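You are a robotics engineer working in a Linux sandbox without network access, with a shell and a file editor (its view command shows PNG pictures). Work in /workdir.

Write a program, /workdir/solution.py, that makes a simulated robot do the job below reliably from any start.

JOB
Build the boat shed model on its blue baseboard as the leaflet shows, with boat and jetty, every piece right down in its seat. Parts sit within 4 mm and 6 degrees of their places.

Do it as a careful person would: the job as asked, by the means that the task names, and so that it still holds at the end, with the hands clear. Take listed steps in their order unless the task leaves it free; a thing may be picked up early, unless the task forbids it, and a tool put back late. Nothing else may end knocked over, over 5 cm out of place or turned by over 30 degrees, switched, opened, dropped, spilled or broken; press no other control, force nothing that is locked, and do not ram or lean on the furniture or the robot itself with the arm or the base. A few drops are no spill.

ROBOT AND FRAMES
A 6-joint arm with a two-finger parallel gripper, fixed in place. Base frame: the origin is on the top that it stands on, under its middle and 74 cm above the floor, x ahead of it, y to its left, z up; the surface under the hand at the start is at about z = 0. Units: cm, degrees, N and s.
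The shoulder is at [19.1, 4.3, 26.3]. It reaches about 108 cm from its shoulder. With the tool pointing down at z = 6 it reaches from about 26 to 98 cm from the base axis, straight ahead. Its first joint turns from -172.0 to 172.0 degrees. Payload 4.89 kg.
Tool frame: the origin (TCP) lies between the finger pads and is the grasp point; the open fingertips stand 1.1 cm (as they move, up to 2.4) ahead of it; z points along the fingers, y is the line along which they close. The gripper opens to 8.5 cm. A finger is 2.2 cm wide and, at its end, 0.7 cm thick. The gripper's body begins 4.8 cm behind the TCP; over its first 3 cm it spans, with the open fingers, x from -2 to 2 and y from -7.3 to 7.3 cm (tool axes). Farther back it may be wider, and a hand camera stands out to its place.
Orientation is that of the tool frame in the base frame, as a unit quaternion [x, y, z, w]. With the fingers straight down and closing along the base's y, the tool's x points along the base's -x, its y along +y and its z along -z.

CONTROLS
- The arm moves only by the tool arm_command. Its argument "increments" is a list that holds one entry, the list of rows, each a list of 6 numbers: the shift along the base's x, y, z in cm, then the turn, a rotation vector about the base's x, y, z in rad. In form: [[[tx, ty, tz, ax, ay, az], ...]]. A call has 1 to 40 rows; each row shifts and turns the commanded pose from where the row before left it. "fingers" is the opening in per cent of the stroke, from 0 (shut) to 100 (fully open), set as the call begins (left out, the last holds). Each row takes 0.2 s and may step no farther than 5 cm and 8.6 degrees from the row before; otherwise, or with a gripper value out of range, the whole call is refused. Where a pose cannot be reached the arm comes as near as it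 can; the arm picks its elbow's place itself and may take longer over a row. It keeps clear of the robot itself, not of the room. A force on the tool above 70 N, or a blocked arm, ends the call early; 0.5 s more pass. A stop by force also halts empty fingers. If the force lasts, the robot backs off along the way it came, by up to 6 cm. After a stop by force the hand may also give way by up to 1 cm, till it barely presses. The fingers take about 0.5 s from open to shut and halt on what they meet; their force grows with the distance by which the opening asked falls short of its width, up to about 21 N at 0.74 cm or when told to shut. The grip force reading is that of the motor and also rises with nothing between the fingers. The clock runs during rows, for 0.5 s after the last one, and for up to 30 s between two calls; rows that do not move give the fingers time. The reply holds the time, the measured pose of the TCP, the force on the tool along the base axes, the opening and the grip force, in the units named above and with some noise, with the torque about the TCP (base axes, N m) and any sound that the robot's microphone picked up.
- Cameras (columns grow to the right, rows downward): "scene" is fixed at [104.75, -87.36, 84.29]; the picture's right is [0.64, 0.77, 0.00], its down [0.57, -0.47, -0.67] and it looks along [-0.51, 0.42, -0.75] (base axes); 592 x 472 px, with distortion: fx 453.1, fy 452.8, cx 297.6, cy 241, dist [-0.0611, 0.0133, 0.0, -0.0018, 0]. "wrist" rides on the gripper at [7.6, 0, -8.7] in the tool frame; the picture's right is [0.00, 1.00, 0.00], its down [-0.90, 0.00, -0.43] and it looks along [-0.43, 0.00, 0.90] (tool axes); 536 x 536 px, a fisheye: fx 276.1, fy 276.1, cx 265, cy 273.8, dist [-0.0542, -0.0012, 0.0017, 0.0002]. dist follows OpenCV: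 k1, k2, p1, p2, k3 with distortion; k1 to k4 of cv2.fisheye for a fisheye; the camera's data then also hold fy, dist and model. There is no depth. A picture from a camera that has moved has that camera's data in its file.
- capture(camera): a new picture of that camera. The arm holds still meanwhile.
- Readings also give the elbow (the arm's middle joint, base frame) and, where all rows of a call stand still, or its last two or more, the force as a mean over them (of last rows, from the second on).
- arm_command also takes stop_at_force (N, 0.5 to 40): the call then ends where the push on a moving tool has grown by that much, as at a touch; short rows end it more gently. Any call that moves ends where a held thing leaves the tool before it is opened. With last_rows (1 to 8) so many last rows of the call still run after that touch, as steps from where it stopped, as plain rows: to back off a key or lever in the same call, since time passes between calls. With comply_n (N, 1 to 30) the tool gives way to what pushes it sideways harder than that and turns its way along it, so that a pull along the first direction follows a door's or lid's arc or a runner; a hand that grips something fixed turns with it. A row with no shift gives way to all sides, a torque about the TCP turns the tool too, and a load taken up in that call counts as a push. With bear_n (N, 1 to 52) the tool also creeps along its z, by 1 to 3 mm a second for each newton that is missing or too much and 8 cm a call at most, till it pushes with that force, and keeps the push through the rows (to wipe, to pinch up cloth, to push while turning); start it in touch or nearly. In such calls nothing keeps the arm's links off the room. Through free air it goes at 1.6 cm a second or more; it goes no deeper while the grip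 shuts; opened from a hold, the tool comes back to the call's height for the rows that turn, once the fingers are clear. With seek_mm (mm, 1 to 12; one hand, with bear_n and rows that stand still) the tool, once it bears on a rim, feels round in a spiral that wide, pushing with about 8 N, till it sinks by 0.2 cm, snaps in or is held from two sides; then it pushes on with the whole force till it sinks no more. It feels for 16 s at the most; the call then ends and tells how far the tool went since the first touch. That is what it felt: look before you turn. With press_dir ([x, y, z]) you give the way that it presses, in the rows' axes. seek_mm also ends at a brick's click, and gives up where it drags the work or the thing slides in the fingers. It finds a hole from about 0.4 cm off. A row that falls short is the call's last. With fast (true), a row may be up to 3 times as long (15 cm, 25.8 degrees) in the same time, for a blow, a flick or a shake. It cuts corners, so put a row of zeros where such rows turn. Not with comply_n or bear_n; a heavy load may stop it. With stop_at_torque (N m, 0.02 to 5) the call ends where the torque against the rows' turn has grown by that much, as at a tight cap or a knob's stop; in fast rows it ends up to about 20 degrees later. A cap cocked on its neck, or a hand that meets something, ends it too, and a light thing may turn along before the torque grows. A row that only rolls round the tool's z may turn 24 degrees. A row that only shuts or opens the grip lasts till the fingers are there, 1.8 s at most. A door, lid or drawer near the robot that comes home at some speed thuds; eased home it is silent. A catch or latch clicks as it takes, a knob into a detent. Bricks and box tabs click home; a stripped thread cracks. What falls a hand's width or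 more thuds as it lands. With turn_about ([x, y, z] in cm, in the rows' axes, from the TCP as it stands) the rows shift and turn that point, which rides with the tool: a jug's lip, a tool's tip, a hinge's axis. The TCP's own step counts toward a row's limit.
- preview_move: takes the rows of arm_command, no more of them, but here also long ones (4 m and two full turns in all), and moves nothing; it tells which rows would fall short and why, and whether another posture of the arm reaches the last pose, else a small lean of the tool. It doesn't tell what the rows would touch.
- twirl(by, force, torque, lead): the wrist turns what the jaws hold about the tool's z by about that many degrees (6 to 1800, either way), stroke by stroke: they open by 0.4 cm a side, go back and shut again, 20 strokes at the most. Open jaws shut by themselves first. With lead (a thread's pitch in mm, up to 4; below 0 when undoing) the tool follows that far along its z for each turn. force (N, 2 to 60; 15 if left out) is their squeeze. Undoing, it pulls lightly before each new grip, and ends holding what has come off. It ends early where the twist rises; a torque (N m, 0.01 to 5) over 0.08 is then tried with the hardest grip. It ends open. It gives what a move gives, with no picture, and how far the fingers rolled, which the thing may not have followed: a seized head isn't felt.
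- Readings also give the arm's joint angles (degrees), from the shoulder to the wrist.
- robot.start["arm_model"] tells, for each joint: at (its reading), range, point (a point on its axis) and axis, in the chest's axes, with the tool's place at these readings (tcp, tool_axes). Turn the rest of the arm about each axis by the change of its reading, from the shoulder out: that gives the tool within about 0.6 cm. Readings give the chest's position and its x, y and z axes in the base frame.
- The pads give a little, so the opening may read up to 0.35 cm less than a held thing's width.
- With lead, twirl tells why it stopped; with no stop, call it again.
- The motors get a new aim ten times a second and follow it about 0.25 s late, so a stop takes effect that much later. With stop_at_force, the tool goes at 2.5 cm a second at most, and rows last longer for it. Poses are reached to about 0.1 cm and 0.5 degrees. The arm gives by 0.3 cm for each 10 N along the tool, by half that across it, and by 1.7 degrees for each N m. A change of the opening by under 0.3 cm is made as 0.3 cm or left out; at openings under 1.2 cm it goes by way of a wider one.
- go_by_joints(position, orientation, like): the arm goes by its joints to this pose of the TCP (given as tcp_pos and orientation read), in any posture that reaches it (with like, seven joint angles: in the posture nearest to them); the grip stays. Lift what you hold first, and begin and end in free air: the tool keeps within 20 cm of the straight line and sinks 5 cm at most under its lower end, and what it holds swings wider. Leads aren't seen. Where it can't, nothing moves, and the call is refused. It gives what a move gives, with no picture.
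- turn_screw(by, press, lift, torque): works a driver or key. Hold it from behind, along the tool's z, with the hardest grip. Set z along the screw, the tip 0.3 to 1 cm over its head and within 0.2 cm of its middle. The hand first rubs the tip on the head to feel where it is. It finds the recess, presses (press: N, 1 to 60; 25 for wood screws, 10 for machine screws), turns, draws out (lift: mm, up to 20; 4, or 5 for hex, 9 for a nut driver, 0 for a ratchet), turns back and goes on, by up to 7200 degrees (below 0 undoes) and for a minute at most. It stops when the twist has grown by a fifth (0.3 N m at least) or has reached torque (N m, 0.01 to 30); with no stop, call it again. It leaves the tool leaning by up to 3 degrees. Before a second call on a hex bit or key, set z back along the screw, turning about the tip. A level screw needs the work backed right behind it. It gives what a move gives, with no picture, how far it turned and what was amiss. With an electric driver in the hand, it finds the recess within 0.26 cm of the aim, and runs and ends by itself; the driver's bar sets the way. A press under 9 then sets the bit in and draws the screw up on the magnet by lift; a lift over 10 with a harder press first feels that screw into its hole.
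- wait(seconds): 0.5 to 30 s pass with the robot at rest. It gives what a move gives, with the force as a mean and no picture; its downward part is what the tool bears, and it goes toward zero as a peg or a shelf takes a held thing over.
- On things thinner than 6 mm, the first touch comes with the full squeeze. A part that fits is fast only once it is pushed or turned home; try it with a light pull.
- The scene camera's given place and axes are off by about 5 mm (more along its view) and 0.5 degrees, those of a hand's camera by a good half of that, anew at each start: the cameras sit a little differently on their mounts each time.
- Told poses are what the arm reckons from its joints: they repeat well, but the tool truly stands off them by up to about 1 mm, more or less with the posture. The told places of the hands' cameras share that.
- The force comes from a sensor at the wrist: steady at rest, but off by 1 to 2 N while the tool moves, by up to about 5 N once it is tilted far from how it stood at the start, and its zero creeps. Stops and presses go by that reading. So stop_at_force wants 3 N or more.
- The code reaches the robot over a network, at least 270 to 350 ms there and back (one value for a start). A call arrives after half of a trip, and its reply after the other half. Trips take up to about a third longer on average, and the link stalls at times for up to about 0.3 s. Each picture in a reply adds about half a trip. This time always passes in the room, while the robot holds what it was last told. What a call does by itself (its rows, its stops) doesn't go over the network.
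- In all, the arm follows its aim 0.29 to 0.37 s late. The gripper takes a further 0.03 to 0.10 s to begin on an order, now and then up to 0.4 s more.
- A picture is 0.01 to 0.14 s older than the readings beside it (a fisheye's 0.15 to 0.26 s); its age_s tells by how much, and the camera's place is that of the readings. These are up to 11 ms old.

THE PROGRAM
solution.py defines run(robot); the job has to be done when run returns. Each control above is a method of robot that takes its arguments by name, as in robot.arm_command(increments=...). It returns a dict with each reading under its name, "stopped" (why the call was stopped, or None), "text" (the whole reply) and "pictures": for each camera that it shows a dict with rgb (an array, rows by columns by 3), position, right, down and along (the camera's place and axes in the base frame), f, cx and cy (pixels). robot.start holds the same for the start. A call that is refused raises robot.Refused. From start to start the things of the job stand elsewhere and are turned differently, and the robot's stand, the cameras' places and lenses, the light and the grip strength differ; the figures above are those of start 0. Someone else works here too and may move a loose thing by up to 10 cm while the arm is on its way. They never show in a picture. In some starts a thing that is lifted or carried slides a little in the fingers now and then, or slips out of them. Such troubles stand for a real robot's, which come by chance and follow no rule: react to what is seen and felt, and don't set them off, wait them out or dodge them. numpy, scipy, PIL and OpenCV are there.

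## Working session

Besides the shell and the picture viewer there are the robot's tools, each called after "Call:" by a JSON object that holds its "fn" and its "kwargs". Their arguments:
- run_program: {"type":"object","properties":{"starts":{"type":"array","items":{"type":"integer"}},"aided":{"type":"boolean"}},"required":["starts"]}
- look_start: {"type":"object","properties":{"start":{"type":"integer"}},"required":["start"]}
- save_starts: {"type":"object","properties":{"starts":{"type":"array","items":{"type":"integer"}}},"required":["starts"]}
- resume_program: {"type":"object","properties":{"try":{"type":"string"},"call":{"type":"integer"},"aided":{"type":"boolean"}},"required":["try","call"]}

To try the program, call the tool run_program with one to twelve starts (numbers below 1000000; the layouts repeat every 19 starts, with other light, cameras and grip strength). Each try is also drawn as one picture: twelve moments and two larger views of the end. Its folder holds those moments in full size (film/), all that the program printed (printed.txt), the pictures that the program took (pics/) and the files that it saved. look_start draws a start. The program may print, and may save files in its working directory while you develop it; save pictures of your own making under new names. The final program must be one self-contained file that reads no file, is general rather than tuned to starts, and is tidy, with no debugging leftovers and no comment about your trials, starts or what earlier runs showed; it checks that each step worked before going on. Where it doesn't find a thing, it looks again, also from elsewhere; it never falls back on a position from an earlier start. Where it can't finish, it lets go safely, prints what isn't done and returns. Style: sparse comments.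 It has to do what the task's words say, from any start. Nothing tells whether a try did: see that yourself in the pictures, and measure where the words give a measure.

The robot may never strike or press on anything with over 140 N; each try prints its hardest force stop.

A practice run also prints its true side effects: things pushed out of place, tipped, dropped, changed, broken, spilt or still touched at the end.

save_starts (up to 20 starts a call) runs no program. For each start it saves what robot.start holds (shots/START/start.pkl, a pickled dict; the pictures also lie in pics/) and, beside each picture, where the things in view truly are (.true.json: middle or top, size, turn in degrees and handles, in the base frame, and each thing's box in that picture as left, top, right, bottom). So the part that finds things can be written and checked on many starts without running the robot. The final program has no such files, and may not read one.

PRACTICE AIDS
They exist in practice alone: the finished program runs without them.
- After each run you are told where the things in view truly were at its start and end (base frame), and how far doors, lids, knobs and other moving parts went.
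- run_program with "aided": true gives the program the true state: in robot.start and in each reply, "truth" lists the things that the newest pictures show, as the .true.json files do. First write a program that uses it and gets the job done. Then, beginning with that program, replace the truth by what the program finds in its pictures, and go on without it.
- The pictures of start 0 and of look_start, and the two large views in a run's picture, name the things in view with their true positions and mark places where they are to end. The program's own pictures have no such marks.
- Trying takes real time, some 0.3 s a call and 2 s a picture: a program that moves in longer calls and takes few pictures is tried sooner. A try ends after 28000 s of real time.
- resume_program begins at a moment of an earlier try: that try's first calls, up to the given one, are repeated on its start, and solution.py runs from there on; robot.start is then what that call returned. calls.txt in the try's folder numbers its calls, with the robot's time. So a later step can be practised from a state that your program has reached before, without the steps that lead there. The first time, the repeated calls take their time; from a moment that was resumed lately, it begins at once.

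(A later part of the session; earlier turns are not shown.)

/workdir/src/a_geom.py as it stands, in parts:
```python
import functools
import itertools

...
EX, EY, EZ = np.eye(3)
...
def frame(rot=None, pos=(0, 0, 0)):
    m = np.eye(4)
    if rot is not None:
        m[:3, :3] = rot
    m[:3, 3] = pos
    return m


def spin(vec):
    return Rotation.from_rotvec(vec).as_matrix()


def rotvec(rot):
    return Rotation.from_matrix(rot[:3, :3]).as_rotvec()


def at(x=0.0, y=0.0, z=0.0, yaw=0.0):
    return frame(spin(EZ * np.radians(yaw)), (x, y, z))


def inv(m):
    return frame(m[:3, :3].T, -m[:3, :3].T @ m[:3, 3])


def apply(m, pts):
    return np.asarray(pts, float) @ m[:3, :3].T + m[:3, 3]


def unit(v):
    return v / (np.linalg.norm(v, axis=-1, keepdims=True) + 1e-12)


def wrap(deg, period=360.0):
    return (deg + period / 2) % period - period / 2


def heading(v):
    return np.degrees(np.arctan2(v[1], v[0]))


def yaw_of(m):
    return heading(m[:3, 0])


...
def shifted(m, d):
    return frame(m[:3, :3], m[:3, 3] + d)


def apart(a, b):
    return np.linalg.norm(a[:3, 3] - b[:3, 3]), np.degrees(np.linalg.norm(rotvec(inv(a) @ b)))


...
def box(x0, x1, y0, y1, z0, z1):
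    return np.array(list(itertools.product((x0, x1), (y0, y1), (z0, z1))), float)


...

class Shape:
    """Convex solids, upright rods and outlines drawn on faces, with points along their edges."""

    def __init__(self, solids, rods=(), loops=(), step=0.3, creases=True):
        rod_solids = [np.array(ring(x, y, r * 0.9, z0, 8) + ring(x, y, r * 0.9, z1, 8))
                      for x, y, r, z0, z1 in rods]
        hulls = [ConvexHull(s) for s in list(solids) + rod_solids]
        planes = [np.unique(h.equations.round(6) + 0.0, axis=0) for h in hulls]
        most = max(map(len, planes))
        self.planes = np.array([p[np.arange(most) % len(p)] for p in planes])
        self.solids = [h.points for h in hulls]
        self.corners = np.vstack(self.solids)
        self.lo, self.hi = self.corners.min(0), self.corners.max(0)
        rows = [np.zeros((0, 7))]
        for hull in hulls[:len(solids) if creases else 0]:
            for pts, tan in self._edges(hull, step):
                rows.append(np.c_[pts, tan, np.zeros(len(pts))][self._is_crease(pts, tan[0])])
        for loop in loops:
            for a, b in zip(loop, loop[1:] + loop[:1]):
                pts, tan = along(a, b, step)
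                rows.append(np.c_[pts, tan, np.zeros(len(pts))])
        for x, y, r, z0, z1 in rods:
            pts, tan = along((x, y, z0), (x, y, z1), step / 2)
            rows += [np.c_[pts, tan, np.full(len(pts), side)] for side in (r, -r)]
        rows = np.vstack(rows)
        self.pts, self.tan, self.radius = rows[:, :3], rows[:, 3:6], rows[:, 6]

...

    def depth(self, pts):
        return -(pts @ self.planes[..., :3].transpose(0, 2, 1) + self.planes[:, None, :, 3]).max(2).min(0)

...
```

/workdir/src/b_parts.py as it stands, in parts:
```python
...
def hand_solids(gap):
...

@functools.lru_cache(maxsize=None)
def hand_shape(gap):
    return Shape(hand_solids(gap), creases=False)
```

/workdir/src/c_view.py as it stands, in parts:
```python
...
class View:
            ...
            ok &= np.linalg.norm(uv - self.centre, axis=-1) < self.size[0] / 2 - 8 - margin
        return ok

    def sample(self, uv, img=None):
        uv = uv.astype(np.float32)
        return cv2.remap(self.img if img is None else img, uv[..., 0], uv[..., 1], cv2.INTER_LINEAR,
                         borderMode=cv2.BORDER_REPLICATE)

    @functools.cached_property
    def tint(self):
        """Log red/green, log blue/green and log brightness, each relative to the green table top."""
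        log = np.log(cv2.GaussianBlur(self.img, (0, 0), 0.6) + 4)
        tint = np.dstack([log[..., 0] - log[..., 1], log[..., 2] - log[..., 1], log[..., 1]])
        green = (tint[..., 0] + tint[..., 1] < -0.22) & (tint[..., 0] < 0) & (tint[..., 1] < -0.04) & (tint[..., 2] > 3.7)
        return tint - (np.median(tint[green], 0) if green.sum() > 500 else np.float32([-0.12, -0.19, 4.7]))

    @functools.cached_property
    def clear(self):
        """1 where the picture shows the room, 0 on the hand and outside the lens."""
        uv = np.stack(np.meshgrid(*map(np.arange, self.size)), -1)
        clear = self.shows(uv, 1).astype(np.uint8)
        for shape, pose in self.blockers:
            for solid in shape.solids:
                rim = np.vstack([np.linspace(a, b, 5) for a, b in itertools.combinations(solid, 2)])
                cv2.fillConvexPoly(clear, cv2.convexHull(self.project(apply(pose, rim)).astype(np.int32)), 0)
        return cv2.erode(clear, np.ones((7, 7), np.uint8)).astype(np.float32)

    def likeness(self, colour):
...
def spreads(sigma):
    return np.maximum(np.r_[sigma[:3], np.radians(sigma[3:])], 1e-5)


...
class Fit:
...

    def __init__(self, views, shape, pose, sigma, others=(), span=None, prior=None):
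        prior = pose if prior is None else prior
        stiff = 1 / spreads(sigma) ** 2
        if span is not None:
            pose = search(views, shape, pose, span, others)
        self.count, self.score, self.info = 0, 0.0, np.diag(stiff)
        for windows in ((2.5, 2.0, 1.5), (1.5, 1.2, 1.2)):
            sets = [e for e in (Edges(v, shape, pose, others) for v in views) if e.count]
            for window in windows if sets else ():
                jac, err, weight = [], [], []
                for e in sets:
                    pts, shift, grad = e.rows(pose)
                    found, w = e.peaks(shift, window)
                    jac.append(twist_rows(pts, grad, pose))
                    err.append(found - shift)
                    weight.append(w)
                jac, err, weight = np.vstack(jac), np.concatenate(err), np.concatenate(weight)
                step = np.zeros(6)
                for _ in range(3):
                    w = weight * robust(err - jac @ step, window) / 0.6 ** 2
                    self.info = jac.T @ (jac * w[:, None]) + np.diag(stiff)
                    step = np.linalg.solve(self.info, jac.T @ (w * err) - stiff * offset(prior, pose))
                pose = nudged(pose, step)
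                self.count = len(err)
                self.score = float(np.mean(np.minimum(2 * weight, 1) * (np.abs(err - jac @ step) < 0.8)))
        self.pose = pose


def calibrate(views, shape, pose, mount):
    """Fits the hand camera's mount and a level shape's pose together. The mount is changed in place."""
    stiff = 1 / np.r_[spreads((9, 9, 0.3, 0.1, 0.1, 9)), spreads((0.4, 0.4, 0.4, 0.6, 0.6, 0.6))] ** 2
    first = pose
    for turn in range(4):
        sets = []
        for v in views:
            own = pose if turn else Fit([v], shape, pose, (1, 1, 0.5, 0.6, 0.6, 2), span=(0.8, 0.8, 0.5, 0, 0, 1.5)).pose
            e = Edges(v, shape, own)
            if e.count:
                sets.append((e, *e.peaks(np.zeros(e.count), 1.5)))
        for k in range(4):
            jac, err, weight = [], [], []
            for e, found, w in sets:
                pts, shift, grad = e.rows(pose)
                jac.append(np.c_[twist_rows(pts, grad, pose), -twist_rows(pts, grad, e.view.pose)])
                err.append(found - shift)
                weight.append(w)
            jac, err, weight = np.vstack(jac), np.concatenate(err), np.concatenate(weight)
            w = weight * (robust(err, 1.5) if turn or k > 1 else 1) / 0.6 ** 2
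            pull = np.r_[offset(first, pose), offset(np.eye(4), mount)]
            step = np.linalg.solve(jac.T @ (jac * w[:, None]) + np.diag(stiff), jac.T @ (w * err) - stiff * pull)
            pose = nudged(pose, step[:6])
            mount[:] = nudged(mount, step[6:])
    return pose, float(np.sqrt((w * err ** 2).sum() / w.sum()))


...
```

```bash
cd /workdir; python3 - <<'E'
s=open('src/a_geom.py').read()
s=s.replace('import functools\n','import copy\nimport functools\n')
s=s.replace('''class Shape:
''','''def skin(solids, step=0.6):
    """Points spread over the faces of convex solids."""
    pts = []
    for solid in solids:
        for tri in solid[ConvexHull(solid).simplices]:
            n = int(np.linalg.norm(tri - tri[[1, 2, 0]], axis=1).max() / step) + 1
            mix = [(i, j, n - i - j) for i in range(n + 1) for j in range(n + 1 - i)]
            pts.append(np.array(mix) @ tri / n)
    pts = np.vstack(pts)
    thinned = pts[np.unique(np.rint(pts / (step * 0.8)), axis=0, return_index=True)[1]]
    return np.vstack([thinned, *solids])


class Shape:
''')
s=s.replace('''        self.lo, self.hi = self.corners.min(0), self.corners.max(0)
''','''        self.lo, self.hi = self.corners.min(0), self.corners.max(0)
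        self.middle = (self.lo + self.hi) / 2
''')
s=s.replace('''    def depth(self, pts):''','''    @functools.cached_property
    def skin(self):
        return skin(self.solids)

    def moved(self, m):
        other = copy.copy(self)
        normals = self.planes[..., :3] @ m[:3, :3].T
        other.planes = np.dstack([normals, self.planes[..., 3] - normals @ m[:3, 3]])
        other.pts, other.tan = apply(m, self.pts), self.tan @ m[:3, :3].T
        return other

    def depth(self, pts):''')
s=s.replace('''def inv(m):''','''def turned(axis, deg):
    return frame(spin(axis * np.radians(deg)))


def inv(m):''')
s=s.replace('''def apart(a, b):''','''def raised(m, z):
    return shifted(m, EZ * (z - m[2, 3]))


def apart(a, b):''')
open('src/a_geom.py','w').write(s)

s=open('src/b_parts.py').read()
s+='''

@functools.lru_cache(maxsize=None)
def hand_skin(gap):
    fittings = [box(3.5, 9.8, -1.6, 1.6, -12, -8.1), box(-7.2, -3.5, -2, 2, -13.5, -8.3)]
    return skin(hand_solids(gap) + fittings)
'''
open('src/b_parts.py','w').write(s)

s=open('src/c_view.py').read()
s=s.replace('''    def __init__(self, views, shape, pose, sigma, others=(), span=None, prior=None):
        prior = pose if prior is None else prior
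        stiff = 1 / spreads(sigma) ** 2
''','''    def __init__(self, views, shape, pose, sigma, others=(), span=None, pivot=None):
        local = np.eye(4) if pivot is None else inv(pivot) @ pose
        shape, pose = shape.moved(local), pose @ inv(local)
        prior, stiff = pose, 1 / spreads(sigma) ** 2
''')
s=s.replace('''        self.pose = pose


def calibrate''','''        self.pose = pose @ local


def calibrate''')
s=s.replace('spreads((0.4, 0.4, 0.4, 0.6, 0.6, 0.6))','spreads((0.5, 0.5, 0.8, 0.7, 0.7, 0.7))')
open('src/c_view.py','w').write(s)
E
cat > src/d_arm.py <<'E'


# ---------------------------------------------------------------- the arm

STILL = [0.0] * 6
AIM_STEP, AIM_TURN = 0.1, np.radians(0.5)


def upright(pos, yaw):
    """Tool pose with the fingers straight down and the camera's side toward the given heading."""
    return frame(spin(EZ * np.radians(yaw)) @ np.diag([1.0, -1.0, -1.0]), pos)


def backed(tool, by):
    return tool @ at(z=-by)


class Arm:
    def __init__(self, robot):
        self.robot = robot
        self.mount = np.eye(4)
        model = robot.start["arm_model"]
        pts, side = np.array(model["point"]), np.array(model["axis"][1])
        flat = pts - np.outer(pts @ side, side)
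        self.shoulder = pts[0] + robot.start["chest position"]
        self.upper, self.fore = np.linalg.norm(flat[3] - flat[1]), np.linalg.norm(flat[4] - flat[3])
        self.sideways = (pts[5] - pts[0]) @ side
        self.wrist = abs((pts[6] - pts[5]) @ np.array(model["axis"][5]))
        self.length = (np.array(model["tcp"]) - pts[5]) @ np.array(model["axis"][6])
        self.read(robot.start)

    def read(self, reply):
        self.pose = frame(Rotation.from_quat(reply["orientation"]).as_matrix(), reply["tcp_pos"])
        self.gap = reply["finger_gap"]
        self.force = np.array(reply["force"], float)
        self.last = reply  #D
        return reply["stopped"]

    def outward(self, pos):
        return unit((pos - self.shoulder) * (1, 1, 0))

    def _wrist(self, pose):
        """The first joint's angle, and the places of the last two wrist joints and the forearm's end."""
        top = pose[:3, 3] - self.length * pose[:3, 2] - self.shoulder
        first = np.arctan2(top[1], top[0]) - np.arcsin(min(1.0, self.sideways / np.hypot(*top[:2])))
        side = np.array([-np.sin(first), np.cos(first), 0])
        knee = top - self.wrist * unit(np.cross(pose[:3, 2], side))
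        return first, top, knee, knee - self.sideways * side

    def posture(self, pose):
        """First joint, elbow bend and last joint for a tool pose; the bend is 0 when out of reach."""
        first, top, knee, end = self._wrist(pose)
        a, b = self.upper, self.fore
        bend = np.arccos(np.clip((end @ end - a * a - b * b) / (2 * a * b), -1, 1))
        last = np.arctan2(np.cross(knee - top, pose[:3, 0]) @ pose[:3, 2], (knee - top) @ pose[:3, 0])
        return np.degrees([first, bend, last])

    def reaches(self, pose, bend=9.0):
        _, elbow, last = self.posture(pose)
        return bend < elbow < 160 and abs(last) < 172

    def drawn_in(self, pose, bend=9.0):
        out = self.outward(pose[:3, 3])
        for _ in range(300):
            elbow = self.posture(pose)[1]
            if bend < elbow < 160:
                break
            pose = shifted(pose, out * (0.2 if elbow > 90 else -0.2))
        return pose

    def links(self, pose):
        """Points along the axes of the wrist's housings and the near half of the forearm."""
        _, top, knee, end = self._wrist(pose)
        bones = ((top + 8 * pose[:3, 2], top), (top, knee - 2 * unit(top - knee)),
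                 (knee, end - 2 * unit(knee - end)), (end, 0.75 * end))
        return self.shoulder + np.vstack([np.linspace(a, b, 8) for a, b in bones])

    def _split(self, pose):
        """The tool's lean as a rotation vector, and its heading unwrapped for the last joint."""
        axis = np.cross(-EZ, pose[:3, 2])
        lean = unit(axis) * np.arctan2(np.linalg.norm(axis), -pose[2, 2])
        first, _, last = self.posture(pose)
        about = first + 180 - last
        return lean, about + wrap(heading(spin(-lean) @ pose[:3, 0]) - about)

    def path(self, here, goal, step=3.6, turn=7.0):
        (lean0, yaw0), (lean1, yaw1) = self._split(here), self._split(goal)
        swing = np.hypot(yaw1 - yaw0, np.degrees(np.linalg.norm(lean1 - lean0))) * 1.1
        n = int(max(1, np.ceil(apart(here, goal)[0] / step), np.ceil(swing / turn)))
        poses = []
        for s in np.arange(1, n + 1) / n:
            rot = spin(lean0 + s * (lean1 - lean0)) @ upright((0, 0, 0), yaw0 + s * (yaw1 - yaw0))[:3, :3]
            poses.append(self.drawn_in(frame(rot, here[:3, 3] + s * (goal[:3, 3] - here[:3, 3])), 7))
        return poses

    def command(self, rows, gap=None, **options):
        if gap is not None:
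            options["fingers"] = float(np.clip(gap / 8.5 * 100, 0, 100))
        for k in range(0, len(rows), 40):
            stopped = self.read(self.robot.arm_command(increments=[rows[k:k + 40]], **options))
            if stopped:
                log('stopped', stopped, self.force)  #D
                return stopped

    def follow(self, poses, rest=2, **options):
        rows = []
        for a, b in zip([self.pose] + poses, poses):
            row = np.r_[b[:3, 3] - a[:3, 3], rotvec(b @ inv(a))]
            n = int(max(np.linalg.norm(row[:3]) / 4.9, np.linalg.norm(row[3:]) / 0.148)) + 1
            rows += [(row / n).tolist()] * n
        return self.command(rows + [STILL] * rest, **options)

    def go(self, goal, step=3.6, **options):
        return self.follow(self.path(self.pose, goal, step), **options)

    def slide(self, shift, step, rest=1, **options):
        """A straight shift without any turn."""
        shift = np.round(shift / AIM_STEP) * AIM_STEP
        n = max(1, int(np.ceil(np.linalg.norm(shift) / step - 1e-6)))
        return self.command([np.r_[shift / n, 0, 0, 0].tolist()] * n + [STILL] * rest, **options)

    def trim(self, goal, keys):
        """Brings points that ride with the tool nearest to their goal in whole steps of the arm's aim."""
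        want, best = apply(goal, keys), None
        turn = rotvec(goal @ inv(self.pose))
        for extra in itertools.product((-1, 0, 1), repeat=3):
            option = (np.round(turn / AIM_TURN) + extra) * AIM_TURN
            miss = want - self.pose[:3, 3] - keys @ (spin(option) @ self.pose[:3, :3]).T
            shift = np.round(miss.mean(0) / AIM_STEP) * AIM_STEP
            cost = ((miss - shift)[:, :2] ** 2).sum(1).max() + 6 * ((option - turn) ** 2).sum()
            if best is None or cost < best[0]:
                best = cost, np.r_[shift, option]
        row = best[1]
        if row.any():
            n = int(max(np.linalg.norm(row[:3]), np.linalg.norm(row[3:]) / 0.05)) + 1
            self.command([(row / n).tolist()] * n + [STILL] * 2)

    def grip(self, gap):
        self.command([STILL] * 3, gap=gap)

    def look(self):
        pic = self.robot.capture(camera="wrist")["pictures"]["wrist"]
        return View(pic, self.mount, [(hand_shape(round(self.gap, 1)), self.pose)])

    def look_scene(self):
        return View(self.robot.capture(camera="scene")["pictures"]["scene"])


class Room:
    """How high things stand at each place, for keeping the hand and what it holds clear of them."""
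    CELL = 0.2
    STAND = np.array([(-15.5, -22, 7), (15.3, 22, 10)])

    def __init__(self, arm, bodies):
        self.arm = arm
        self.origin = arm.shoulder[:2] - 120
        self.map = np.zeros((1200, 1200), np.uint8)
        self.widened = {}
        solids = [apply(pose, s) for shape, pose in bodies for s in shape.solids]
        for solid in sorted(solids, key=lambda s: s[:, 2].max()):
            outline = cv2.convexHull(np.rint((solid[:, :2] - self.origin) / self.CELL * 8).astype(np.int32))
            cv2.fillConvexPoly(self.map, outline, int(np.clip(solid[:, 2].max() * 10 + 0.5, 0, 255)), shift=3)

    def height(self, pts, margin=0.0):
        n = int(round(margin / self.CELL))
        if n not in self.widened:
            self.widened[n] = cv2.dilate(self.map, cv2.getStructuringElement(cv2.MORPH_ELLIPSE, (2 * n + 1,) * 2))
        cells = np.rint((pts[:, :2] - self.origin) / self.CELL).astype(int).clip(0, len(self.map) - 1)
        return self.widened[n][cells[:, 1], cells[:, 0]] / 10

    def clears(self, pts, margin, above=None):
        if (pts[:, 2] - self.height(pts, margin)).min() < (margin if above is None else above):
            return False
        on_stand = ((pts > self.STAND[0] - margin - 0.3) & (pts < self.STAND[1] + margin + 0.3)).all(1)
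        on_column = (np.linalg.norm(pts[:, :2] - self.arm.shoulder[:2], axis=1) < 12) & (pts[:, 2] > 7)
        return not (on_stand | on_column).any()

    def admits(self, tool, gap, margin, load=None, above=None):
        links = self.arm.links(tool)
        if (links[:, 2] - self.height(links, 4.0)).min() < 4.7:
            return False
        if load is not None and not self.clears(apply(tool, load), margin, above):
            return False
        return self.clears(apply(tool, hand_skin(round(gap, 1))), margin, above)

    def route(self, goal, gap, load=None):
        """Poses that lead up, across and down to the goal, or None."""
        arm, start = self.arm, self.arm.pose
        detours = [[]] + [[shifted(start, apply(at(yaw=turn), arm.outward(start[:3, 3])) * far)]
                          for far in (6, 12) for turn in (0, 30, -30, 180)]
        for margin, detour in itertools.product((1.6, 0.6), detours):
            here = (detour or [start])[0]
            lead = arm.path(start, here, 2) if detour else []
            if not all(self.admits(p, gap, 0.4, load) for p in lead):
                continue
            for z in max(here[2, 3], goal[2, 3]) + np.arange(0, 30, 2.0):
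                top, over = (arm.drawn_in(raised(p, z)) for p in (here, goal))
                across = arm.path(top, over)
                if all(self.admits(p, gap, margin, load) for p in across[:-1]):
                    ends = arm.path(here, top, 2.5), arm.path(over, goal, 2.5)
                    if all(self.admits(p, gap, 0.0, load) for p in ends[0] + ends[1]):
                        return lead + ends[0] + across + ends[1]
                    if z > 30:
                        break
E
cat > build.sh <<'E'
#!/bin/bash
# ./build.sh [exp files] : dev build with logging ; ./build.sh final : stripped build
cd /workdir
if [ "$1" = final ]; then cat src/*.py | grep -v '#D$' > solution.py; else cat src/*.py exp/dbg.py $@ > solution.py; fi
python3 -m py_compile solution.py
E
cat > exp/dbg.py <<'E'


import time as _time
np.set_printoptions(precision=2,suppress=True,linewidth=200)
_t0=_time.time(); _logf=open('log.txt','w'); _arm=[]
def desc(m): return '[%.2f %.2f %.2f | yaw %.1f tilt %.1f %.1f]'%(*m[:3,3],yaw_of(m),*np.degrees(m[:2,2]))
def log(*a):
    a=[('%.2f'%x if isinstance(x,(float,np.floating)) else desc(x) if isinstance(x,np.ndarray) and x.shape==(4,4) else x) for x in a]
    print('%4.0f'%(_time.time()-_t0),'#%d'%_calls[0],*a,file=_logf,flush=True)
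_calls=[0]
class Counted:
    def __init__(s,r): s.r=r; s.start=r.start; s.Refused=r.Refused; s.truth=r.start.get('truth')
    def __getattr__(s,n):
        def f(**k):
            _calls[0]+=1; o=getattr(s.r,n)(**k)
            if 'truth' in o and n=='capture': s.truth=o['truth']
            return o
        return f
E
```

```text
(no output)
```

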